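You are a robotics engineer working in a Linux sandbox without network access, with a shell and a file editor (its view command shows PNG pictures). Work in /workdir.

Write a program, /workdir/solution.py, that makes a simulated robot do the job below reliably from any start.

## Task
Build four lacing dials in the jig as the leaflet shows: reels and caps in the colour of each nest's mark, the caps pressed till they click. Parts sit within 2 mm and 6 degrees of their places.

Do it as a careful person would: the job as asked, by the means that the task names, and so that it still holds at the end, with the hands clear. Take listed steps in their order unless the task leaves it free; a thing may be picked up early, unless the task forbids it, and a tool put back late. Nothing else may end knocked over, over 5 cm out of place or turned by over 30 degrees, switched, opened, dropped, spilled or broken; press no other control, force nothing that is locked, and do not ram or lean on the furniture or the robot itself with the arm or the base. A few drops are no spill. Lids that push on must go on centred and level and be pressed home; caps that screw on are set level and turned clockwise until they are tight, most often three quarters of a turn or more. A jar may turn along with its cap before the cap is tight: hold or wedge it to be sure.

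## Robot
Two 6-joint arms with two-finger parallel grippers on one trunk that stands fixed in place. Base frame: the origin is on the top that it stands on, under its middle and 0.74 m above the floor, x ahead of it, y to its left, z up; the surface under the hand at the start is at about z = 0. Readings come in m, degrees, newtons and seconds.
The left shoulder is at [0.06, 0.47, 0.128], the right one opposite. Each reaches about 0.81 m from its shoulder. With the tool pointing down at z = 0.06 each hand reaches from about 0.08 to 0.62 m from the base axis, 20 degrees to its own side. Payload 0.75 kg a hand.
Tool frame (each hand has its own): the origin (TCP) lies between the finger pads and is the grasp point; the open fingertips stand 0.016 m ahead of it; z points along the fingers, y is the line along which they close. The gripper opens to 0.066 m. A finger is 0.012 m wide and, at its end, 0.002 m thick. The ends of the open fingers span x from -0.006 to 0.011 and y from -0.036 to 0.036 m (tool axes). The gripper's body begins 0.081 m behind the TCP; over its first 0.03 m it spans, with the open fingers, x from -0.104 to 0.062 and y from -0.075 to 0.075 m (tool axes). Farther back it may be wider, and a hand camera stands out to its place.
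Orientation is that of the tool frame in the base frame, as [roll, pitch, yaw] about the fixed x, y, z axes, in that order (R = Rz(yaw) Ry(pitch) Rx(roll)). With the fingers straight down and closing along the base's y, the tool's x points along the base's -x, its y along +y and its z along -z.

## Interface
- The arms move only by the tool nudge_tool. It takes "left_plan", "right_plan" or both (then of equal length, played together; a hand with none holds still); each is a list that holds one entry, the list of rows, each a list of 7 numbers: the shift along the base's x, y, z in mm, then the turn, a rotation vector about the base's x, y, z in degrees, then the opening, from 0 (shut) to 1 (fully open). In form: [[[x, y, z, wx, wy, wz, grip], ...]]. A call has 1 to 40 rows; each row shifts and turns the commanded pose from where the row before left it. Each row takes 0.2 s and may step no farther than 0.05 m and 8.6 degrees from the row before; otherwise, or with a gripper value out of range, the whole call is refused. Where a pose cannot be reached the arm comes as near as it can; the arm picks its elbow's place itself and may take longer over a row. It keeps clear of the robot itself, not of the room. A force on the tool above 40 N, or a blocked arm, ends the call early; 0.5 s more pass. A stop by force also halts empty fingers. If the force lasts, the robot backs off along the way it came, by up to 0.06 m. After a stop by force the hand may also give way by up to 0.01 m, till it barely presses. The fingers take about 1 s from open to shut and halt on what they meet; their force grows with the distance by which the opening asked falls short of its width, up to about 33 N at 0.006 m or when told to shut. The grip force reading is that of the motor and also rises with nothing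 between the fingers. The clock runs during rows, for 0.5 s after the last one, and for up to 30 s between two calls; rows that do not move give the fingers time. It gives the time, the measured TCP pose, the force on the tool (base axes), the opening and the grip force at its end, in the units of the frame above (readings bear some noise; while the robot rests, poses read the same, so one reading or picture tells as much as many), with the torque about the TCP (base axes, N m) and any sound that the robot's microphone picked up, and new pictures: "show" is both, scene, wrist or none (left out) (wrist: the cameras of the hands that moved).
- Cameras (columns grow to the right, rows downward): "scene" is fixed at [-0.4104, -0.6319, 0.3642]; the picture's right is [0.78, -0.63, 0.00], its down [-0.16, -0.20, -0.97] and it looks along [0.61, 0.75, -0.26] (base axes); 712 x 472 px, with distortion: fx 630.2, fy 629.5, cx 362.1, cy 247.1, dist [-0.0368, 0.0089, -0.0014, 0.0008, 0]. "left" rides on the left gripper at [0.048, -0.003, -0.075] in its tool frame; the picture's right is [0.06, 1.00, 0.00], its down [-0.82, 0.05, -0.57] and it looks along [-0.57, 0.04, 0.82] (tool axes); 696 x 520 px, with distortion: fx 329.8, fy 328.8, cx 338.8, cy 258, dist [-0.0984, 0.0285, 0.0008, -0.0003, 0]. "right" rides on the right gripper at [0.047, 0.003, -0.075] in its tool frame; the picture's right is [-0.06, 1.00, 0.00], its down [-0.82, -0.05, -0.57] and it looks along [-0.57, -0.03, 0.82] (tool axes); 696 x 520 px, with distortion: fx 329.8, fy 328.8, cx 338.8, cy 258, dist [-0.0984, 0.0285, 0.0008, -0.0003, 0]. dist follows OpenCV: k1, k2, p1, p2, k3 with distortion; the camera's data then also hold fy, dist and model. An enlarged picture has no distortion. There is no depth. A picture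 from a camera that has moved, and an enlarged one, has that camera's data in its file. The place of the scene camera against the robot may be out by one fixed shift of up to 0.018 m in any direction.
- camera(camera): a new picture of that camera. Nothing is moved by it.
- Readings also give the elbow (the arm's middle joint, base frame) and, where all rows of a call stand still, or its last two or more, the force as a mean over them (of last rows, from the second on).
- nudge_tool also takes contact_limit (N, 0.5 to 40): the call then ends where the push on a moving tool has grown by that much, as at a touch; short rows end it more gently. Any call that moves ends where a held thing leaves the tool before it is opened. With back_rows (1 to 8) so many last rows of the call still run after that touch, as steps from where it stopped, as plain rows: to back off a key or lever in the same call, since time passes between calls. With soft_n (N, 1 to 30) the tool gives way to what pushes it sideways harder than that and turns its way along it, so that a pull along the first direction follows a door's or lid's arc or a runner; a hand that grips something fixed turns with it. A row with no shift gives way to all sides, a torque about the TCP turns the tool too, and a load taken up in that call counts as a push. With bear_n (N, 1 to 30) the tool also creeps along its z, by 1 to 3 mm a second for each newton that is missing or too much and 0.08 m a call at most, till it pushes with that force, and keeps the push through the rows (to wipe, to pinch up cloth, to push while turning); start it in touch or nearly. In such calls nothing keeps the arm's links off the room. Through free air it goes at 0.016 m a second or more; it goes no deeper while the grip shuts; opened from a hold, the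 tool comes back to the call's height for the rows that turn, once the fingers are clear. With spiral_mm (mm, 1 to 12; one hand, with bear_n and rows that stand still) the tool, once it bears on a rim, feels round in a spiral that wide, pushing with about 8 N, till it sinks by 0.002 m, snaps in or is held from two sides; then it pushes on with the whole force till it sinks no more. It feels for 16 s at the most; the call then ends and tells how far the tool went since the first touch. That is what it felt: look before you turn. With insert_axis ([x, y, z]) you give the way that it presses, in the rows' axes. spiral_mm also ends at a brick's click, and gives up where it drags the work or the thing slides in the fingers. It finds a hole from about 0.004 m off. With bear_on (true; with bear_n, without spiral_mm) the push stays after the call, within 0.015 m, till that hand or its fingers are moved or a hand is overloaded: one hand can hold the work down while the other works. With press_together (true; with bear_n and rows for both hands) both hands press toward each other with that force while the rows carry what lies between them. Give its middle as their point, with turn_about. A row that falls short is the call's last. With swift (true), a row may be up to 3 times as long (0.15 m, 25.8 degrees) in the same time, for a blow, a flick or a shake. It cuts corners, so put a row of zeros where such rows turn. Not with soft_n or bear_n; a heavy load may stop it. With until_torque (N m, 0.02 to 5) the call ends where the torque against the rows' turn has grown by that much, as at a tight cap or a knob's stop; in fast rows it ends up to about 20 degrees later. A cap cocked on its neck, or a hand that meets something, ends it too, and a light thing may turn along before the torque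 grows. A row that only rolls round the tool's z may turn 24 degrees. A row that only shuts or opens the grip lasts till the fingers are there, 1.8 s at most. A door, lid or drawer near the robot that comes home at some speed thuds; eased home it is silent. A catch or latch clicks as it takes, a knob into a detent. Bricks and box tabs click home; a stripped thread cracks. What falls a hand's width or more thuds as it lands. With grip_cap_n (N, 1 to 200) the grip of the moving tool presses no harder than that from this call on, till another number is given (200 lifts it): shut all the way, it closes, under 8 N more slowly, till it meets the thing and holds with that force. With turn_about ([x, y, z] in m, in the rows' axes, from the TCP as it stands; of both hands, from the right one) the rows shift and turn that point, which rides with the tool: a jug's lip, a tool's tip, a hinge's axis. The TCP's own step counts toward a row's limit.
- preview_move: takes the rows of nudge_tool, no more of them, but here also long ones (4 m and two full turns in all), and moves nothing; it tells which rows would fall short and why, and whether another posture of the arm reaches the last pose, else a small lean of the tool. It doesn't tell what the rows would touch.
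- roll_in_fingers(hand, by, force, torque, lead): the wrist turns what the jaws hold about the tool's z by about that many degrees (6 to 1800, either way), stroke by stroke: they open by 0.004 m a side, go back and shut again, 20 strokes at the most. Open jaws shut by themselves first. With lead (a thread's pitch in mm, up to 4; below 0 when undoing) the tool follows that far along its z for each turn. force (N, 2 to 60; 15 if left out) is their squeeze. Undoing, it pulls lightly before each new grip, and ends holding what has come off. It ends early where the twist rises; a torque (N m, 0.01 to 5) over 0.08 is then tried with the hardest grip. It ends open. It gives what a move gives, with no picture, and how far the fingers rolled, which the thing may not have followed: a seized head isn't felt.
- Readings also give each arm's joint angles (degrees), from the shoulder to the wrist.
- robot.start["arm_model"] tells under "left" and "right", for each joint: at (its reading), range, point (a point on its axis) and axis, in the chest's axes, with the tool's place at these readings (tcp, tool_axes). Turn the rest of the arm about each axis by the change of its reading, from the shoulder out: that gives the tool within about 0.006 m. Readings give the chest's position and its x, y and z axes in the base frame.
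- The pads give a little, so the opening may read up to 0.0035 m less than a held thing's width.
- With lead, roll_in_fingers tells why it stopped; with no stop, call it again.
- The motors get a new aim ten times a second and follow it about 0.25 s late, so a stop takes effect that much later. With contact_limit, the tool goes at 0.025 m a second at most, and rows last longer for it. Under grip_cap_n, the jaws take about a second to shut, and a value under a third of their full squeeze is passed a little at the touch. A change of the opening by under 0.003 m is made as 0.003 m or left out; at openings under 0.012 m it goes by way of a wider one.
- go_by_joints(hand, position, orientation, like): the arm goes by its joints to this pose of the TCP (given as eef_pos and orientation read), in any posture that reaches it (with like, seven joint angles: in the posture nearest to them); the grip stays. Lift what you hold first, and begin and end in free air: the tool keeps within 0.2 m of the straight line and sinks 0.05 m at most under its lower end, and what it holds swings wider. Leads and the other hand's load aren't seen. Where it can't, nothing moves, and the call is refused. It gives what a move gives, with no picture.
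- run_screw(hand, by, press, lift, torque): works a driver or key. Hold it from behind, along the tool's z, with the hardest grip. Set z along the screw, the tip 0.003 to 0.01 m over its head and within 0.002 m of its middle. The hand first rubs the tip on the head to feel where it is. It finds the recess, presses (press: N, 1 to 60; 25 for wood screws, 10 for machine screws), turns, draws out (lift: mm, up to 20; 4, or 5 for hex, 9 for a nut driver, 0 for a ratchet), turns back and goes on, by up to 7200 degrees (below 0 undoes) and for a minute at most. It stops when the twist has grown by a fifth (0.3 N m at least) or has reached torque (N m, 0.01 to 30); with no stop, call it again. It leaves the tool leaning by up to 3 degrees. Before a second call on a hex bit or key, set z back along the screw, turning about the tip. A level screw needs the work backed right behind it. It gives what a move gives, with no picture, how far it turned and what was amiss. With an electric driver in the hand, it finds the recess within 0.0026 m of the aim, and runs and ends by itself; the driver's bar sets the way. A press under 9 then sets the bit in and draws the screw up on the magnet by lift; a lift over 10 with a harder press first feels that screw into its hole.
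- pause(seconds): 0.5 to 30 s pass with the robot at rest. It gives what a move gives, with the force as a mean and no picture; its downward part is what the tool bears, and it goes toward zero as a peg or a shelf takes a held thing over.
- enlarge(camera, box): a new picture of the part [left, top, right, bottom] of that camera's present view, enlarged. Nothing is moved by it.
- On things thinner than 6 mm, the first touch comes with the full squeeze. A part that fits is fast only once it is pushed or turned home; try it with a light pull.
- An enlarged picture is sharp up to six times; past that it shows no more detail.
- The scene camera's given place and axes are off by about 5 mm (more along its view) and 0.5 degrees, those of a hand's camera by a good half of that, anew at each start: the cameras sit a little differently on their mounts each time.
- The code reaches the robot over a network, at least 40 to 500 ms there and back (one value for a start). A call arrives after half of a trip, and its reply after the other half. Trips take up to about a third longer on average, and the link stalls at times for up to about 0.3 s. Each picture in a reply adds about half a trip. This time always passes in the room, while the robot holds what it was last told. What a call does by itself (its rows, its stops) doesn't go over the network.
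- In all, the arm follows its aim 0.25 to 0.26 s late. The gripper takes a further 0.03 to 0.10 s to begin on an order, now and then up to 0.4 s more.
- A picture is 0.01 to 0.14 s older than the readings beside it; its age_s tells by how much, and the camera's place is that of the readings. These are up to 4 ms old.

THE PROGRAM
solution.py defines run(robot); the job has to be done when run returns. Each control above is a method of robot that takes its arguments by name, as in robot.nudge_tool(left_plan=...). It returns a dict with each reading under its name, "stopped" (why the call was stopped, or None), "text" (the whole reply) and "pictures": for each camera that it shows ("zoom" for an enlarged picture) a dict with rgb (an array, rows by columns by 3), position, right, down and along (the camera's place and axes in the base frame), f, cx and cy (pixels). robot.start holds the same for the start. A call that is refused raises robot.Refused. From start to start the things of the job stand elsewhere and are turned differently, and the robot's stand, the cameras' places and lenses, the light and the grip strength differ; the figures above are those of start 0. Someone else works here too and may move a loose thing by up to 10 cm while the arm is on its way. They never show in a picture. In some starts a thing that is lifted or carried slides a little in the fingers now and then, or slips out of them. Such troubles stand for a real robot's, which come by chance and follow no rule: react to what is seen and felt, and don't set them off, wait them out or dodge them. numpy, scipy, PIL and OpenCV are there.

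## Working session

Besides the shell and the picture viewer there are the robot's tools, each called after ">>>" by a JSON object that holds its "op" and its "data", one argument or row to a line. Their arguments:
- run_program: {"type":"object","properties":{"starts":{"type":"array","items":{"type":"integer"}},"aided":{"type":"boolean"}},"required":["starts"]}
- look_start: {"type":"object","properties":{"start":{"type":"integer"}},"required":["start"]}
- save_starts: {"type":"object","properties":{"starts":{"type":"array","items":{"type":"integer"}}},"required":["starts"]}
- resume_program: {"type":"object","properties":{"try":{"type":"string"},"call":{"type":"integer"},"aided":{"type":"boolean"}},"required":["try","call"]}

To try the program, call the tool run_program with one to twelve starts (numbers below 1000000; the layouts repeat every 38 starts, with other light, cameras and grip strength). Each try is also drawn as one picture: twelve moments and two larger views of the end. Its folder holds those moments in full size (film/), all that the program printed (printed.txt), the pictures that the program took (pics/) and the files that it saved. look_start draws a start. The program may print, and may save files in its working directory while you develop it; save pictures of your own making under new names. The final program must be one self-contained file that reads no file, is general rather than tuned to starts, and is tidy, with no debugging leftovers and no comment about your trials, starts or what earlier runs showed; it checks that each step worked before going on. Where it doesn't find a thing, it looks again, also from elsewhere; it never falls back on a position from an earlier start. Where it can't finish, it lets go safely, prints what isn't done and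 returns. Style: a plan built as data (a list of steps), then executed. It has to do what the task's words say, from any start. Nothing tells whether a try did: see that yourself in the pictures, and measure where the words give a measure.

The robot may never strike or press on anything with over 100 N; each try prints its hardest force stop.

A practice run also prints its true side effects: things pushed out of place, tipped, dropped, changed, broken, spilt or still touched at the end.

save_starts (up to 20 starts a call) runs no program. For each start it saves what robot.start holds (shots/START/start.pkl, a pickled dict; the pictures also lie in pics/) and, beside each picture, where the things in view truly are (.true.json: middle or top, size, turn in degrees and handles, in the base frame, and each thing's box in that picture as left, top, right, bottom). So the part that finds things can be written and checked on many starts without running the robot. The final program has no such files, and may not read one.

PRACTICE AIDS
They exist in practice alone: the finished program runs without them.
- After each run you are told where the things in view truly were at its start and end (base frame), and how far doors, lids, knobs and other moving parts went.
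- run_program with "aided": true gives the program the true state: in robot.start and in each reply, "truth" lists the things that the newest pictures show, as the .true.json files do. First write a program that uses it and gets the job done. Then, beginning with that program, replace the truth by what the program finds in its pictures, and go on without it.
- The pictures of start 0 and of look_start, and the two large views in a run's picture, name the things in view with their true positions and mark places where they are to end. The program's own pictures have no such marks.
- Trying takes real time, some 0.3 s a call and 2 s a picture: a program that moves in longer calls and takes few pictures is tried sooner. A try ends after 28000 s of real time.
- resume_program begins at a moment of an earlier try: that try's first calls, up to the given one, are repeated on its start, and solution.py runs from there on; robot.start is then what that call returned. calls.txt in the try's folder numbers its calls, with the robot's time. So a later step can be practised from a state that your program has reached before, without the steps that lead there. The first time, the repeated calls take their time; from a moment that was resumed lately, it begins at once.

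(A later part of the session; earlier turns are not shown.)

View /workdir/v/a.png

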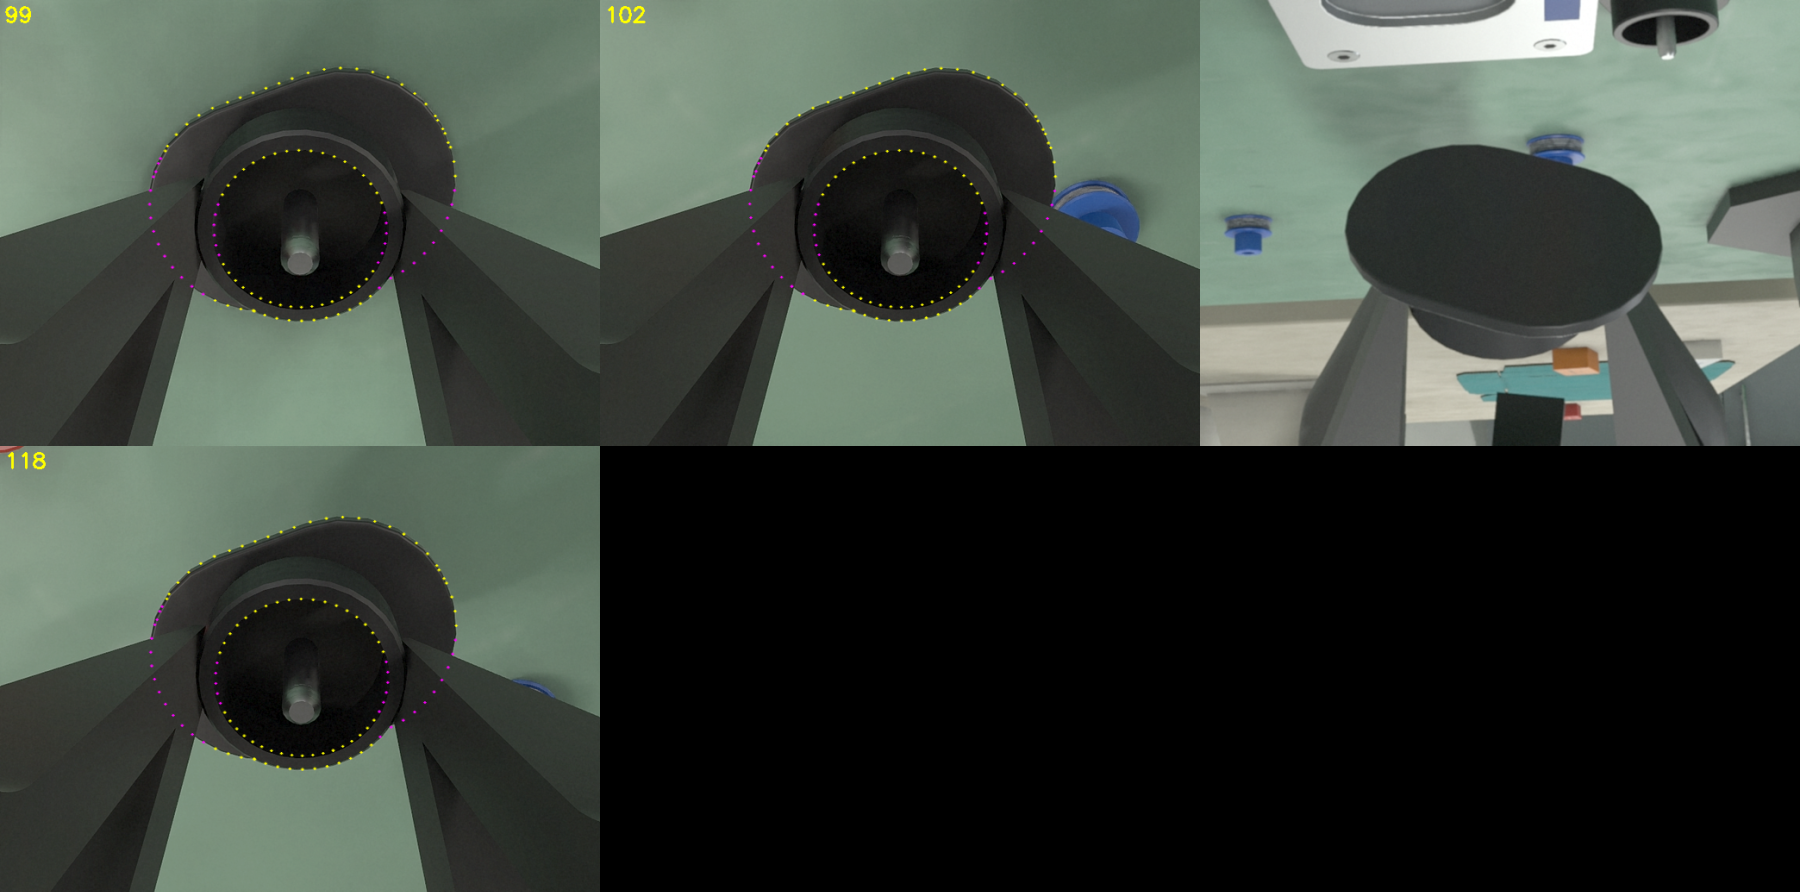

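```bash
cd /workdir && ls -la . src dev runs | head -120 && wc -l src/*.py && cat build.sh
```

```text
.:
total 108
drwxr-xr-x 10 agent agent  4096 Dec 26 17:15 .
drwxr-xr-x 22 root  root   4096 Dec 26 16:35 ..
drwxr-xr-x  2 agent agent  4096 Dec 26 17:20 __pycache__
-rwxr-xr-x  1 agent agent   239 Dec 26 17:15 build.sh
drwxr-xr-x  2 agent agent  4096 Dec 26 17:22 dev
-rw-r--r--  1 agent agent   399 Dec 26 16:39 mont.py
drwxr-xr-x  2 agent agent  4096 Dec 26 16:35 pics
drwxr-xr-x 17 agent agent  4096 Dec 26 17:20 runs
drwxr-xr-x 40 agent agent  4096 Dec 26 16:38 shots
-rw-r--r--  1 agent agent 54158 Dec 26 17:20 solution.py
drwxr-xr-x  2 agent agent  4096 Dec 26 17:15 src
drwxr-xr-x  3 agent agent  4096 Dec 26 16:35 start0
-rw-r--r--  1 agent agent   365 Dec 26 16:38 survey.py
drwxr-xr-x  2 agent agent  4096 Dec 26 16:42 v

dev:
total 188
drwxr-xr-x  2 agent agent  4096 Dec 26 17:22 .
drwxr-xr-x 10 agent agent  4096 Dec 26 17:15 ..
-rw-r--r--  1 agent agent   983 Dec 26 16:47 an4.py
-rw-r--r--  1 agent agent   687 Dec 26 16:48 an5.py
-rw-r--r--  1 agent agent  1020 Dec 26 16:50 an6.py
-rw-r--r--  1 agent agent  1000 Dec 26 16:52 an7.py
-rw-r--r--  1 agent agent  2186 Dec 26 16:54 an8.py
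-rw-r--r--  1 agent agent   673 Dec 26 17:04 an9.py
-rw-r--r--  1 agent agent  1818 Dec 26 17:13 cover.py
-rw-r--r--  1 agent agent  1496 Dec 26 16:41 e2.py
-rw-r--r--  1 agent agent   636 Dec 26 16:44 e3.py
-rw-r--r--  1 agent agent   984 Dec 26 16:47 e4.py
-rw-r--r--  1 agent agent   578 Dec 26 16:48 e5.py
-rw-r--r--  1 agent agent  1516 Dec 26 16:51 e6.py
-rw-r--r--  1 agent agent  2490 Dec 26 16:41 explib.py
-rw-r--r--  1 agent agent   714 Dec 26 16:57 fing1.py
-rw-r--r--  1 agent agent  2692 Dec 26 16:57 fing2.py
-rw-r--r--  1 agent agent  1163 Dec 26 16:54 geo1.py
-rw-r--r--  1 agent agent   835 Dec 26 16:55 geo2.py
-rw-r--r--  1 agent agent  3384 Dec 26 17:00 jig1.py
-rw-r--r--  1 agent agent  2133 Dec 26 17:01 jig2.py
-rw-r--r--  1 agent agent 16776 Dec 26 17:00 jigfits.pkl
-rw-r--r--  1 agent agent 30572 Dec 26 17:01 jigfits2.pkl
-rw-r--r--  1 agent agent   705 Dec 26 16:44 k.py
-rw-r--r--  1 agent agent  1383 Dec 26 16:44 kin0.py
-rw-r--r--  1 agent agent  2667 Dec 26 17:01 kin1.py
-rw-r--r--  1 agent agent  2387 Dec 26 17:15 lib.py
-rw-r--r--  1 agent agent   917 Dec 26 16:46 plot.py
-rw-r--r--  1 agent agent   584 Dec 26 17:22 showheld.py
-rw-r--r--  1 agent agent   339 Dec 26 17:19 t1.py
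-rw-r--r--  1 agent agent  1893 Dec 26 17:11 t2.py
-rw-r--r--  1 agent agent  1447 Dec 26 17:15 tail.py
-rw-r--r--  1 agent agent   647 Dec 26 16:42 tile.py
-rw-r--r--  1 agent agent  2206 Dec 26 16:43 truecam.py
-rw-r--r--  1 agent agent   358 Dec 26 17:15 x1.py
-rw-r--r--  1 agent agent  1777 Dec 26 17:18 x2.py

runs:
total 68
drwxr-xr-x 17 agent agent 4096 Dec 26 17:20 .
drwxr-xr-x 10 agent agent 4096 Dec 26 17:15 ..
drwxr-xr-x  3 agent agent 4096 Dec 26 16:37 002_start1
drwxr-xr-x  4 agent agent 4096 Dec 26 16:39 004_start0
drwxr-xr-x  4 agent agent 4096 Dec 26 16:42 005_start0
drwxr-xr-x  4 agent agent 4096 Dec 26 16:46 006_start3
drwxr-xr-x  4 agent agent 4096 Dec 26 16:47 007_start3
drwxr-xr-x  4 agent agent 4096 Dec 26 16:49 008_start3
drwxr-xr-x  4 agent agent 4096 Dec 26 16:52 009_start3
drwxr-xr-x  4 agent agent 4096 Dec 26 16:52 009_start4
drwxr-xr-x  4 agent agent 4096 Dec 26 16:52 009_start9
drwxr-xr-x  4 agent agent 4096 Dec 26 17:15 010_start0
drwxr-xr-x  4 agent agent 4096 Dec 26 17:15 010_start14
drwxr-xr-x  4 agent agent 4096 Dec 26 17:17 011_start0
drwxr-xr-x  4 agent agent 4096 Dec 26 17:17 011_start14
drwxr-xr-x  4 agent agent 4096 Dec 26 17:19 012_start0
drwxr-xr-x  4 agent agent 4096 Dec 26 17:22 013_start0

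src:
total 72
drwxr-xr-x  2 agent agent  4096 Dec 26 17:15 .
drwxr-xr-x 10 agent agent  4096 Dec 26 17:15 ..
-rw-r--r--  1 agent agent  2143 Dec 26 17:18 00_head.py
-rw-r--r--  1 agent agent  3935 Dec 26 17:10 10_view.py
-rw-r--r--  1 agent agent  8018 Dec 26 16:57 20_fit.py
-rw-r--r--  1 agent agent  4599 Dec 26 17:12 30_things.py
-rw-r--r--  1 agent agent 10733 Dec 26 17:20 40_arm.py
-rw-r--r--  1 agent agent  5553 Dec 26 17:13 50_find.py
-rw-r--r--  1 agent agent  6126 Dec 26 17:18 60_bench.py
-rw-r--r--  1 agent agent  2656 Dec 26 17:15 70_moves.py
-rw-r--r--  1 agent agent  7171 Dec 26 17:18 80_job.py
   73 src/00_head.py
   88 src/10_view.py
  166 src/20_fit.py
  111 src/30_things.py
  242 src/40_arm.py
  119 src/50_find.py
  128 src/60_bench.py
   67 src/70_moves.py
  152 src/80_job.py
 1146 total
#!/bin/bash
# build.sh final | dev [experiment.py]
cd /workdir
if [ "$1" = final ]; then cat src/*.py | grep -v '#D$' > solution.py; else cat src/*.py $2 dev/tail.py > solution.py; fi
python3 -m py_compile solution.py && wc -l solution.py
```

```bash
cd /workdir && cat src/00_head.py src/10_view.py src/20_fit.py
```

```text
"""Build four lacing dials in the jig: housing, reel, ratchet ring and cap in each nest.

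Lengths are in mm and angles in radians unless a name says otherwise.  The arms' own readings are
a few degrees off, so each arm is calibrated against the jig, and every part is brought to its
place by what the hand's camera sees of both the part and the jig.
"""
import copy
from dataclasses import dataclass, replace
from functools import cache
from itertools import combinations, product

import cv2
import numpy as np
from scipy.optimize import least_squares
from scipy.spatial.transform import Rotation

DEG = np.pi / 180
UP = np.array([0.0, 0.0, 1.0])


# ---------------------------------------------------------------------------- poses

def turn(vector):
    return cv2.Rodrigues(np.asarray(vector, float))[0]


def turn_vector(matrix):
    return Rotation.from_matrix(matrix).as_rotvec()


def wrap(angle, period=2 * np.pi):
    return (angle + period / 2) % period - period / 2


class Pose:
    """A rigid frame: `a @ b` chains frames, `a(points)` maps points out of the frame."""

    def __init__(self, R=None, t=(0, 0, 0)):
        self.R = np.eye(3) if R is None else np.asarray(R, float)
        self.t = np.array(t, float)

    @classmethod
    def flat(cls, x, y, z=0.0, yaw=0.0):
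        return cls(turn(UP * yaw), (x, y, z))

    def __matmul__(self, other):
        return Pose(self.R @ other.R, self(other.t))

    def __call__(self, points):
        return np.asarray(points, float) @ self.R.T + self.t

    def inverse(self):
        return Pose(self.R.T, -self.t @ self.R)

    def nudged(self, step):
        """The frame shifted by step[:3] and turned by step[3:], both in its own axes."""
        return self @ Pose(turn(step[3:]), step[:3])

    def step_to(self, other):
        between = self.inverse() @ other
        return np.r_[between.t, turn_vector(between.R)]

    def shifted(self, shift):
        return Pose(self.R, self.t + shift)

    @property
    def yaw(self):
        return np.arctan2(self.R[1, 0], self.R[0, 0])

    @property
    def tilt(self):
        return np.arccos(np.clip(self.R[2, 2], -1, 1))


# ---------------------------------------------------------------------------- pictures

class View:
    """One picture with the pose of its camera (x right, y down, z along the view)."""

    def __init__(self, picture, pose, fingers=()):
        self.rgb = picture["rgb"]
        self.pose = pose
        self.focal = np.array([picture["f"], picture.get("fy", picture["f"])], float)
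        self.centre = np.array([picture["cx"], picture["cy"]], float)
        self.dist = np.array(picture.get("dist", np.zeros(5)), float)
        self.size = np.array(self.rgb.shape[1::-1])
        self.smooth = cv2.GaussianBlur(self.rgb.astype(np.float32), (0, 0), 0.8)
        self.clear = np.ones(self.rgb.shape[:2], np.uint8)
        for outline in fingers:
            cv2.fillPoly(self.clear, [np.int32(self.pixels(outline))], 0)

    def pixels(self, points):
        """Pixels of points given in the camera's frame."""
        flat = points[..., :2] / np.maximum(points[..., 2:], 1.0)
        x, y = flat[..., 0], flat[..., 1]
        r2 = np.minimum(x * x + y * y, 2.2)
        k1, k2, p1, p2, k3 = self.dist
        gain = 1 + r2 * (k1 + r2 * (k2 + r2 * k3)) + 2 * (p1 * y + p2 * x) * (r2 < 2.2)
        return np.stack([x * gain + p2 * r2, y * gain + p1 * r2], -1) * self.focal + self.centre

    def project(self, points):
        return self.pixels(self.pose.inverse()(points))

    def on_level(self, pixels, z):
        """Where the rays through these pixels meet the level z."""
        flat = (np.asarray(pixels, float).reshape(-1, 1, 2) - self.centre) / self.focal
        flat = cv2.undistortPoints(flat, np.eye(3), self.dist).reshape(-1, 2)
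        rays = np.c_[flat, np.ones(len(flat))] @ self.pose.R.T
        return self.pose.t + rays * (z - self.pose.t[2]) / np.minimum(rays[:, 2:], -1e-3)

    def sample(self, image, pixels, mode=cv2.INTER_LINEAR):
        grid = np.float32(pixels if pixels.ndim == 3 else pixels[None])
        values = cv2.remap(image, grid, None, mode)
        return values if pixels.ndim == 3 else values[0]

    def covered_by(self, hulls):
        """A mask of the convex hulls of these point sets."""
        mask = np.zeros_like(self.clear)
        for points in hulls:
            cv2.fillConvexPoly(mask, cv2.convexHull(np.int32(self.project(points) * 8)), 1, shift=3)
        return mask

    def without(self, hulls):
        """The same view, blind where these point sets' hulls lie."""
        view = copy.copy(self)
        view.clear = self.clear & (1 - self.covered_by(hulls))
        return view

    def shows(self, pixels):
        """Whether these pixels lie in the picture and beside the fingers."""
        inside = np.all((pixels > 1) & (pixels < self.size - 2), axis=-1)
        return inside & (self.sample(self.clear, pixels, cv2.INTER_NEAREST) > 0)


def chroma(rgb):
    logs = np.log(rgb + 4)
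    return logs[..., 0] - logs[..., 1], logs[..., 2] - logs[..., 1], logs[..., 1]


def bench_colour(view):
    """Chroma and brightness of the green bench top, against which all colours are judged."""
    red, blue, light = (c[view.clear > 0] for c in chroma(view.smooth))
    green = (red + blue < -0.28) & (red + blue > -0.75) & (np.abs(red - blue) < 0.45) & (light > 3.7)
    if green.sum() < 500:
        return None
    return np.array([np.median(c[green]) for c in (red, blue, light)])


COLOURS = ("bench", "red", "blue", "pale", "dark")


def colour_masks(view, bench):
    """One mask for each of COLOURS, stacked."""
    red, blue, light = (c - b for c, b in zip(chroma(view.smooth), bench))
    is_red = red > 0.55
    is_blue = (blue > 0.38) & (blue - red > 0.3)
    is_dark = ~is_red & ~is_blue & ((light < -1.1) | ((light < -0.3) & (red + blue > 0.2)))
    is_pale = ~is_red & ~is_blue & ~is_dark & (red + blue > 0.22)
    is_bench = ~(is_red | is_blue | is_dark | is_pale)
    return np.stack([is_bench, is_red, is_blue, is_pale, is_dark], -1).astype(np.float32)


# ---------------------------------------------------------------------------- edge models

CHANNELS = {"red": (1, -1, 0), "blue": (-1, 0, 1), "pale": (0.33, 0.33, 0.33),
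            "dark": (-0.33, -0.33, -0.33), "grey": (1, -2, 1)}


@dataclass
class Edges:
    """Points on edges, the way across each edge, and the colour mix that falls that way."""
    points: np.ndarray
    along: np.ndarray
    across: np.ndarray
    mix: np.ndarray

    def __getitem__(self, keep):
        return Edges(self.points[keep], self.along[keep], self.across[keep], self.mix[keep])

    def moved(self, pose):
        return Edges(pose(self.points), self.along @ pose.R.T, self.across @ pose.R.T, self.mix)


def joined(many):
    return Edges(*(np.vstack([getattr(e, name) for e in many])
                   for name in ("points", "along", "across", "mix")))


def rim(radius, z, channel, stretch=0.0, sign=1, count=48):
    """A circle, drawn out along x by `stretch` each way; `channel` falls outward if sign > 0."""
    angles = (np.arange(count) + 0.5) * 2 * np.pi / count
    out = np.c_[np.cos(angles), np.sin(angles), np.zeros(count)]
    points = out * radius + np.outer(np.sign(out[:, 0]), (stretch, 0, 0))
    if stretch:
        sides = np.array([(x, y, 0) for x in np.linspace(-0.8, 0.8, 6) for y in (-1, 1)])
        points = np.vstack([points, sides * (stretch, radius, 0)])
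        out = np.vstack([out, sides * (0, 1, 0)])
    mix = np.tile(CHANNELS[channel], (len(out), 1))
    return Edges(points + UP * z, np.cross(UP, out), out * sign, mix)


def segment(start, end, across, channel, count):
    start, end = np.array(start, float), np.array(end, float)
    along = (end - start) / np.linalg.norm(end - start)
    points = np.linspace(start, end, count)
    return Edges(points, *(np.tile(v, (count, 1)) for v in (along, across, CHANNELS[channel])))


def meets(solids, points, eye, beyond=False):
    """Whether the sight line to each point runs through a solid, before the point or beyond it."""
    hit = np.zeros(len(points), bool)
    rays = points - eye
    for inner, outer, low, high, stretch in solids:
        reach = (np.linspace(low, high, 14) - eye[2]) / rays[:, 2:]
        x, y = (eye[i] + reach * rays[:, i:i + 1] for i in (0, 1))
        radius = np.hypot(np.maximum(np.abs(x) - stretch, 0), y)
        side = reach > 1.002 if beyond else reach < 0.998
        hit |= np.any(side & (radius < outer) & (radius >= inner), axis=1)
    return hit


@dataclass
class Shape:
    """Tubes (inner, outer, low, high, stretch) that hide things, and the edges worth tracking.

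    `outline` edges count only where nothing of the shape lies behind them."""
    solids: list
    outline: Edges = None
    inner: Edges = None

    def edges(self, eye):
        seen = []
        for edges, is_outline in ((self.outline, True), (self.inner, False)):
            if edges is not None:
                points = edges.points + 0.12 * edges.across
                hidden = meets(self.solids, points if is_outline else edges.points + 0.2 * UP, eye)
                if is_outline:
                    hidden |= meets(self.solids, points, eye, beyond=True)
                seen.append(edges[~hidden])
        return joined(seen)


def edge_profiles(view, edges, to_camera, reach):
    """For each edge point: its pixel, its normal, and how steeply its colour falls along it."""
    points = to_camera(edges.points)
    pixels = view.pixels(points)
    tangent = view.pixels(points + 0.1 * edges.along @ to_camera.R.T) - pixels
    tangent /= np.linalg.norm(tangent, axis=1, keepdims=True) + 1e-9
    normal = tangent[:, ::-1] * (1, -1)
    outward = view.pixels(points + 0.1 * edges.across @ to_camera.R.T) - pixels
    normal *= np.sign(np.sum(normal * outward, axis=1, keepdims=True))
    line = pixels[:, None] + np.arange(-reach - 2, reach + 3)[:, None] * normal[:, None]
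    colours = sum(view.sample(view.smooth, line + side * tangent[:, None], cv2.INTER_CUBIC)
                  for side in (-1.5, 0, 1.5)) / 3
    values = np.einsum("nsc,nc->ns", colours, edges.mix)
    slope = (values[:, :-2] - values[:, 2:]) / (colours[:, 1:-1].mean(axis=2) + 25)
    shown = view.shows(line)
    return pixels, normal, slope * (shown[:, :-2] & shown[:, 2:]), shown[:, reach + 2]


def best_shift(view, edges, to_camera, reach):
    """The shift in the picture (pixels) that lays the most edge points on edges."""
    _, normal, slope, _ = edge_profiles(view, edges, to_camera, reach)
    votes = cv2.GaussianBlur(np.float32(np.clip(slope, 0, 0.15)), (5, 1), 0)
    steps = np.arange(-reach, reach + 1, max(1, reach // 20))
    shifts = np.array([(u, v) for u in steps for v in steps if u * u + v * v <= reach * reach])
    at = np.rint(shifts @ normal.T).astype(int) + reach + 1
    return shifts[np.argmax(votes[np.arange(len(normal)), at].sum(axis=1))]


@dataclass
class Fit:
    pose: Pose              # of the shape, in the camera's frame
    weight: np.ndarray      # information matrix of steps in the shape's own axes
    matched: int            # edge points that found their edge
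    share: float            # their share of the points in view


def fit_shape(views, shape, guess, spread, search):
    """Fit a shape's pose in the camera's frame to the edges in pictures taken from one place.

    `spread` is the guess's standard error along and about the shape's axes, `search` how far (mm)
    its edges may lie from the guess."""
    pose, prior = guess, np.diag(1 / np.asarray(spread, float))
    for stage, reach_mm in enumerate((search, min(search, 1.2), 0.8, 0.5, 0.35, 0.35)):
        edges = shape.edges(pose.inverse().t)
        depth = np.median(pose(edges.points)[:, 2])
        reaches = [int(max(reach_mm * v.focal[0] / depth, 2.5) + 0.5) for v in views]
        if stage == 0:
            if search > 1.2:
                shift = best_shift(views[0], edges, pose, reaches[0])
                pose = pose.shifted(np.r_[shift * depth / views[0].focal, 0])
            continue
        found = [edge_matches(v, edges, pose, reach) for v, reach in zip(views, reaches)]
        for _ in range(3):
            misses = np.concatenate([f(pose) for f, _, _ in found])
            slopes = np.stack([np.concatenate([f(pose.nudged(step)) for f, _, _ in found]) - misses
                               for step in np.eye(6) * 1e-4], axis=1) / 1e-4
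            scale = max(1.0, 4.0 - stage)
            weights = np.concatenate([w for _, w, _ in found]) / (1 + (misses / (1.5 * scale)) ** 2) ** 2
            weight = slopes.T @ (slopes * weights[:, None]) / 4
            pull = slopes.T @ (misses * weights) / 4 + prior @ prior @ guess.step_to(pose)
            pose = pose.nudged(-np.linalg.solve(weight + prior @ prior, pull))
    matched = int(np.sum(np.abs(misses) < 2.0))
    return Fit(pose, weight, matched, matched / max(1, sum(n for _, _, n in found)))


def edge_matches(view, edges, pose, reach):
    """Match edge points to the picture: their misses (in standard errors) as a function of the
    pose, their weights, and how many points were in view."""
    pixels, normal, slope, shown = edge_profiles(view, edges, pose, reach)
    middle, before, after = slope[:, 1:-1], slope[:, :-2], slope[:, 2:]
    peaks = (middle >= before) & (middle > after) & (before != 0) & (after != 0)
    nearness = 1 - 0.5 * (np.arange(-reach, reach + 1) / reach) ** 2
    rows, best = np.arange(len(pixels)), np.argmax(middle * peaks * nearness, axis=1)
    top, left, right = middle[rows, best], before[rows, best], after[rows, best]
    keep = shown & peaks[rows, best] & (top > 0.03)
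    offset = best - reach + 0.5 * (right - left) / np.maximum(2 * top - left - right, 1e-6)
    targets, normal = (pixels + normal * offset[:, None])[keep], normal[keep]
    points = edges.points[keep]
    error = 0.25 + 0.0003 * view.focal[0]

    def misses(at):
        return np.sum((view.pixels(at(points)) - targets) * normal, axis=1) / error

    return misses, np.minimum(top[keep] / 0.12, 1), int(shown.sum())
```

```bash
cd /workdir && cat src/30_things.py src/40_arm.py
```

```text
# ---------------------------------------------------------------------------- the things

JIG_TOP = 16.0                          # the jig's frame: on its top, amid the nests, marks at -x
NEST_Y = (99.0, 33.0, -33.0, -99.0)
PLATE = np.array([(-44.2, -145.4, -JIG_TOP), (36.6, 145.4, 0.0)])
MARK_X = (-39.07, -30.74)
TIP = np.array([3.5, 0.0, 16.0])        # midway between the fingertips, in the tool's frame
FULL_OPENING = 66.0


def jig_shape(colours, empty_nests):
    (near, _, _), (far, end, _) = PLATE
    edges = [segment((x, -135, 0), (x, 135, 0), (np.sign(x), 0, 0), "grey", 40) for x in (near, far)]
    for side in (1, -1):
        edges.append(segment((-36, side * end, 0), (28, side * end, 0), (0, side, 0), "grey", 14))
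        edges += [rim(4.35, 0, "dark", count=12).moved(Pose.flat(x, side * 135)) for x in (-32, 24)]
    for nest, (y, colour) in enumerate(zip(NEST_Y, colours)):
        for side, x in zip((-1, 1), MARK_X):
            edges.append(segment((x, y - 16, 0), (x, y + 16, 0), (side, 0, 0), colour, 14))
            end = y + side * 17.66
            edges.append(segment((-37.5, end, 0), (-32.5, end, 0), (0, side, 0), colour, 5))
        if nest in empty_nests:
            edges.append(rim(17.55, 0, "dark", stretch=6.1, count=28).moved(Pose.flat(0, y)))
    return Shape([], inner=joined(edges))


def fingers_shape(opening):
    lines = (((9.35, 0.70, 14), (14.24, 11.22, -10), (1, 0, 0), 20),
             ((8.0, 0.15, 16), (0.5, 0.1, 16), (0, -1, 0), 8),
             ((-0.57, -0.64, 12), (-15.5, 3.52, -30), (0, -1, 0), 20))
    spread = np.array([0, opening / 2, 0])
    return Shape([], inner=joined([
        segment((spread + start) * mirror, (spread + end) * mirror, across * mirror, "dark", count)
        for start, end, across, count in lines for mirror in np.array([(1, 1, 1), (1, -1, 1)])]))


def finger_outlines(opening):
    """Polygons in the tool's frame that cover the fingers as the hand's camera sees them."""
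    outline = np.array([(11.5, -1.5, 17), (11.5, 3, 17), (17, 14, -10), (22, 22, -25), (22, 90, -30),
                        (-60, 90, -50), (-40, -1, -50), (-3, -2, 17)]) + (0, opening / 2, 0)
    return [outline, outline * (1, -1, 1)]


@cache
def housing_shape(colour):
    solids = [(0, 17, 0, 2, 6), (11.8, 14.2, 2, 12, 0), (0, 2.5, 2, 19, 0)]
    outline = [rim(17, 0, colour, stretch=6), rim(17, 2, colour, stretch=6), rim(14.2, 12, colour)]
    return Shape(solids, joined(outline), rim(11.8, 12, colour))


@cache
def reel_shape(colour):
    solids = [(0, 11.25, 0, 7, 0), (2.9, 6.15, 7, 15.5, 0)]
    outline = [rim(11.25, 0, colour), rim(11.25, 7, colour), rim(6.15, 15.5, colour, count=32)]
    return Shape(solids, joined(outline), rim(2.9, 16, "dark", count=24))


@cache
def ring_shape(colour):
    solids = [(7.1, 14.2, 3, 8, 0), (7.1, 11, 0, 3, 0)]
    outline = [rim(14.2, 3, colour), rim(14.2, 8, colour)]
    return Shape(solids, joined(outline), rim(7.1, 8, colour, sign=-1))


@cache
def cap_shape(colour):
    solids = [(0, 17.7, 0, 9, 0), (0, 16.5, 9, 11, 0)]
    outline = [rim(17.7, 0, colour), rim(17.7, 9, colour), rim(16.5, 11, colour)]
    return Shape(solids, joined(outline), rim(9, 11, colour, sign=-1))


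@dataclass(frozen=True)
class Kind:
    name: str
    colours: tuple
    shape: callable
    radius: float       # of its footprint
    height: float
    width: float        # across the place where it is gripped
    tips: float         # height of the fingertips above its foot in that grip
    seat: float         # height of its foot above the jig's top in a finished dial


HOUSING = Kind("housing", ("dark",), housing_shape, 23.0, 20.0, 28.4, 5.0, -2.0)
REEL = Kind("reel", ("red", "blue"), reel_shape, 11.3, 16.0, 12.3, 10.0, 0.0)
RING = Kind("ratchet ring", ("pale",), ring_shape, 14.5, 8.0, 29.0, 3.0, 8.0)
CAP = Kind("cap", ("red", "blue"), cap_shape, 18.0, 11.0, 36.0, 3.0, 14.0)
KINDS = (HOUSING, REEL, RING, CAP)


@dataclass(eq=False)
class Part:
    kind: Kind
    colour: str
    pose: Pose
    seen_from: float = 0.0      # distance of the camera that placed it

    @property
    def shape(self):
        return self.kind.shape(self.colour)

    def hulls(self, margin=0.0):
        """Point sets whose convex hulls make up the part."""
        return [self.pose(np.vstack([rim(outer + margin, z, "dark", stretch, count=20).points
                                     for z in (low, high)]))
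                for _, outer, low, high, stretch in self.shape.solids]


def corners(box):
    return np.array([(x, y, z) for x in box[:, 0] for y in box[:, 1] for z in box[:, 2]])

# ---------------------------------------------------------------------------- the arms

JOINTS = [0, 1, 3, 4, 5, 6]
FRICTION = np.array([0.2, 0.65, 0.5, 0.3, 0.25, 0.2]) * DEG    # how far each joint trails its aim
FINGERS_DOWN = np.diag([-1.0, 1.0, -1.0])


def hand_pose(stance):
    """The tool's pose for a stance (x, y, z of the fingertips, yaw, lean away from the camera)."""
    axes = turn(UP * stance[3]) @ turn((0, -stance[4], 0)) @ FINGERS_DOWN
    return Pose(axes, stance[:3] - axes @ TIP)


def squared_up(columns):
    return Rotation.from_matrix(np.column_stack(columns)).as_matrix()


class Arm:
    """One arm: its kinematics, its calibration, and moves that allow for its joints' friction."""

    def __init__(self, robot, name):
        self.robot, self.name, self.side = robot, name, 1 if name == "left" else -1
        model, chest = robot.start["arm_model"][name], np.array(robot.start["chest position"])
        self.reference = np.radians(model["at"])[JOINTS]
        self.limits = np.radians(model["range"])[JOINTS]
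        self.pivots = (np.array(model["point"])[JOINTS] + chest) * 1000
        self.axes = np.array([a / np.linalg.norm(a) for a in np.array(model["axis"])[JOINTS]])
        self.reference_tool = Pose(squared_up(model["tool_axes"]), (model["tcp"] + chest) * 1000)
        self.errors = np.zeros(12)          # six joint offsets, then the camera mount's
        self.bias = np.zeros(6)             # what the aim must lead by, apart from friction
        self.grip = 1.0
        self.read(robot.start)
        self.aim = self.angles
        picture = robot.start["pictures"][name]
        camera = Pose(squared_up([picture[k] for k in ("right", "down", "along")]),
                      np.array(picture["position"]) * 1000)
        self.given_mount = self.chain(self.angles)[0].inverse() @ camera

    def chain(self, angles):
        """The tool's pose at these joint angles, and its Jacobian."""
        link, pivots, axes = Pose(), [], []
        for pivot, axis, angle in zip(self.pivots, self.axes, angles - self.reference):
            pivots.append(link(pivot))
            axes.append(link.R @ axis)
            spin = turn(axis * angle)
            link = link @ Pose(spin, pivot - spin @ pivot)
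        tool = link @ self.reference_tool
        return tool, np.c_[np.cross(axes, tool.t - pivots), axes].T

    def solve(self, pose, angles):
        """The joint angles near the given ones that reach the pose, or None."""
        for _ in range(25):
            tool, jacobian = self.chain(angles)
            step = np.linalg.lstsq(jacobian, np.r_[pose.t - tool.t, turn_vector(pose.R @ tool.R.T)])[0]
            angles = angles + step / max(1, np.abs(step).max() / 0.4)
            if np.abs(step).max() < 1e-4:
                return angles
        return None

    def bearing(self, point):
        return np.arctan2(point[1] - self.pivots[0, 1], point[0] - self.pivots[0, 0])

    def angles_for(self, stance, elbow=24 * DEG):
        """The joint readings at which the hand truly has this stance, or None if out of reach."""
        bearing = self.bearing(stance)
        seed = np.array([-self.side * bearing, 0.2, 1.6, 0, 1.3, self.side * (stance[3] - bearing)])
        angles = self.solve(hand_pose(stance), seed)
        if angles is None:
            return None
        angles = angles - self.errors[:6]
        room = np.minimum(angles - self.limits[:, 0], self.limits[:, 1] - angles)
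        return angles if room.min() > 3 * DEG and room[2] > elbow else None

    def read(self, reply):
        self.reply = reply
        axes = Rotation.from_euler("xyz", reply[f"{self.name}_orientation"], degrees=True).as_matrix()
        coarse = np.radians(reply[f"{self.name}_joint angles"])[JOINTS]
        fine = self.solve(Pose(axes, np.array(reply[f"{self.name}_eef_pos"]) * 1000), coarse)
        self.angles = coarse if fine is None else fine
        self.opening = reply[f"{self.name}_grip_width"] * 1000

    def tool_with(self, errors):
        return self.chain(self.angles + errors[:6])[0]

    def mount_with(self, errors):
        return self.given_mount.nudged(errors[6:])

    @property
    def tool(self):
        return self.tool_with(self.errors)

    @property
    def mount(self):
        return self.mount_with(self.errors)

    @property
    def stance(self):
        tool = self.tool
        rough = self.bearing(tool.t) + self.side * self.angles[5]
        yaw = rough + wrap(np.arctan2(-tool.R[0, 1], tool.R[1, 1]) - rough)
        return np.r_[tool(TIP), yaw, np.arctan2(-tool.R[2, 0], -tool.R[2, 2])]

    def rows(self, aims, longest=(45.0, 8.0)):
        """Rows that take the commanded pose through these joint aims, in steps the robot accepts."""
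        poses, rows = [self.chain(aim)[0] for aim in (self.aim, *aims)], []
        for a, b in zip(poses, poses[1:]):
            step = np.array([b.t - a.t, turn_vector(b.R @ a.R.T) / DEG])
            count = int(np.max(np.linalg.norm(step, axis=1) / longest)) + 1
            rows += [[*(step.ravel() / count).tolist(), self.grip]] * count
        return rows

    def may_follow(self, path):
        """Whether the robot, which keeps clear of itself, would go along this path."""
        rows = self.rows(path[::-1][::len(path) // 36 + 1][::-1], longest=np.inf)
        return "every row is in reach" in self.robot.preview_move(**{f"{self.name}_plan": [rows]})["text"]

    def send(self, aims, rest=1, **options):
        """Run the aims; False if the robot stopped or fell short on the way."""
        rows = self.rows(aims) + [[0.0] * 6 + [self.grip]] * rest
        for first in range(0, len(rows), 40):
            self.read(self.robot.nudge_tool(**{f"{self.name}_plan": [rows[first:first + 40]]}, **options))
            if self.reply["stopped"] or "out of reach" in self.reply["text"]:
                self.aim = self.angles + self.bias
                return False
        self.aim = aims[-1] if len(aims) else self.aim
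        return True

    def led(self, path):
        """Aims that lead a path of joint readings by what the joints will trail."""
        steps = np.diff([self.angles, *path], axis=0)
        return np.array(path) + self.bias + FRICTION * np.clip(steps / (0.1 * DEG), -1, 1)

    def follow(self, path, **options):
        """Go along a path of joint readings and learn from where the joints come to rest."""
        arrived = self.send(self.led(path), **options)
        if arrived:
            self.bias = self.bias + 0.5 * np.clip(path[-1] - self.angles, -DEG, DEG)
        return arrived

    def line(self, pose, step):
        """A straight path to a true pose of the tool nearby."""
        tool, angles, path = self.tool, self.angles + self.errors[:6], []
        whole = tool.step_to(pose)
        count = int(max(np.linalg.norm(whole[:3]) / step, np.linalg.norm(whole[3:]) / (5 * DEG))) + 1
        for share in np.linspace(0, 1, count + 1)[1:]:
            angles = self.solve(tool.nudged(whole * share), angles)
            if angles is None:
                raise Setback("a place is out of the arm's reach")
            path.append(angles - self.errors[:6])
        return path

    def move(self, pose, step=8.0, **options):
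        return self.follow(self.line(pose, step), **options)

    def set_opening(self, opening, rest=2, **options):
        self.grip = float(np.clip(opening / FULL_OPENING, 0, 1))
        self.send([], rest, **options)

    def view_of(self, picture):
        to_camera = self.mount.inverse()
        return View(picture, self.tool @ self.mount, [to_camera(o) for o in finger_outlines(self.opening)])

    def look(self):
        reply = self.robot.camera(camera=self.name)
        if f"{self.name}_eef_pos" in reply:
            self.read(reply)
        return self.view_of(reply["pictures"][self.name])

    def look_closely(self, view, point, half_height):
        """An enlarged picture round a point that the view shows."""
        half = half_height * view.focal[0] / view.pose.inverse()(point)[2] * np.array([4 / 3, 1])
        half = np.minimum(half, view.size / 2 - 1)
        middle = np.clip(view.project(point), half, view.size - half)
        box = [int(v) for v in np.r_[middle - half, middle + half]]
        picture = self.robot.enlarge(camera=self.name, box=box)["pictures"]["zoom"]
        return self.view_of(picture)


class Setback(Exception):
    """Something did not go as meant; the step is tried again."""


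class Calibration:
    """A running least-squares estimate of the jig's place and of both arms' errors."""

    def __init__(self, arms):
        self.arms = arms
        arm_spread = np.r_[np.array([0.8, 0.7, 0.8, 2, 1.5, 5]) * DEG, [2.2] * 3, [0.3 * DEG] * 3]
        self.root = np.diag(1 / np.r_[1000, 1000, 3, arm_spread, arm_spread])
        self.state = np.zeros(27)

    @property
    def jig(self):
        return self.jig_in(self.state)

    @staticmethod
    def jig_in(state):
        return Pose.flat(state[0], state[1], JIG_TOP, state[2])

    def errors_in(self, state, arm):
        return state[3:].reshape(2, 12)[self.arms.index(arm)]

    def absorb(self, misses, limit=60):
        """Take in a measurement, given as its misses in standard errors, unless it is far off."""
        result = least_squares(lambda s: np.r_[misses(s), self.root @ (s - self.state)], self.state,
                               method="lm")
        if 2 * result.cost > limit:
            return False
        self.state, self.root = result.x, np.linalg.qr(result.jac, mode="r")
        for arm in self.arms:
            arm.errors = self.errors_in(self.state, arm)
        return True

    @staticmethod
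    def whitener(fit, slack):
        """Scales a step of a fitted pose to standard errors, with slack added to the fit's own."""
        spread = np.linalg.inv(fit.weight + 1e-6 * np.eye(6)) + np.diag(np.square(slack))
        return np.linalg.cholesky(np.linalg.inv(spread)).T

    def saw_jig(self, arm, fit):
        scale = self.whitener(fit, [0.6] * 3 + [0.25 * DEG] * 3)

        def misses(state):
            errors = self.errors_in(state, arm)
            camera = arm.tool_with(errors) @ arm.mount_with(errors)
            return scale @ fit.pose.step_to(camera.inverse() @ self.jig_in(state))

        return self.absorb(misses)

    def saw_fingers(self, arm, fit):
        def misses(state):
            return (arm.mount_with(self.errors_in(state, arm))(fit.pose(TIP)) - TIP) / 0.5

        return self.absorb(misses)

    def saw_on_bench(self, arm, fit):
        def misses(state):
            errors = self.errors_in(state, arm)
            return (arm.tool_with(errors) @ arm.mount_with(errors))(fit.pose.t)[2:] / 1.0

        return self.absorb(misses, limit=25)
```

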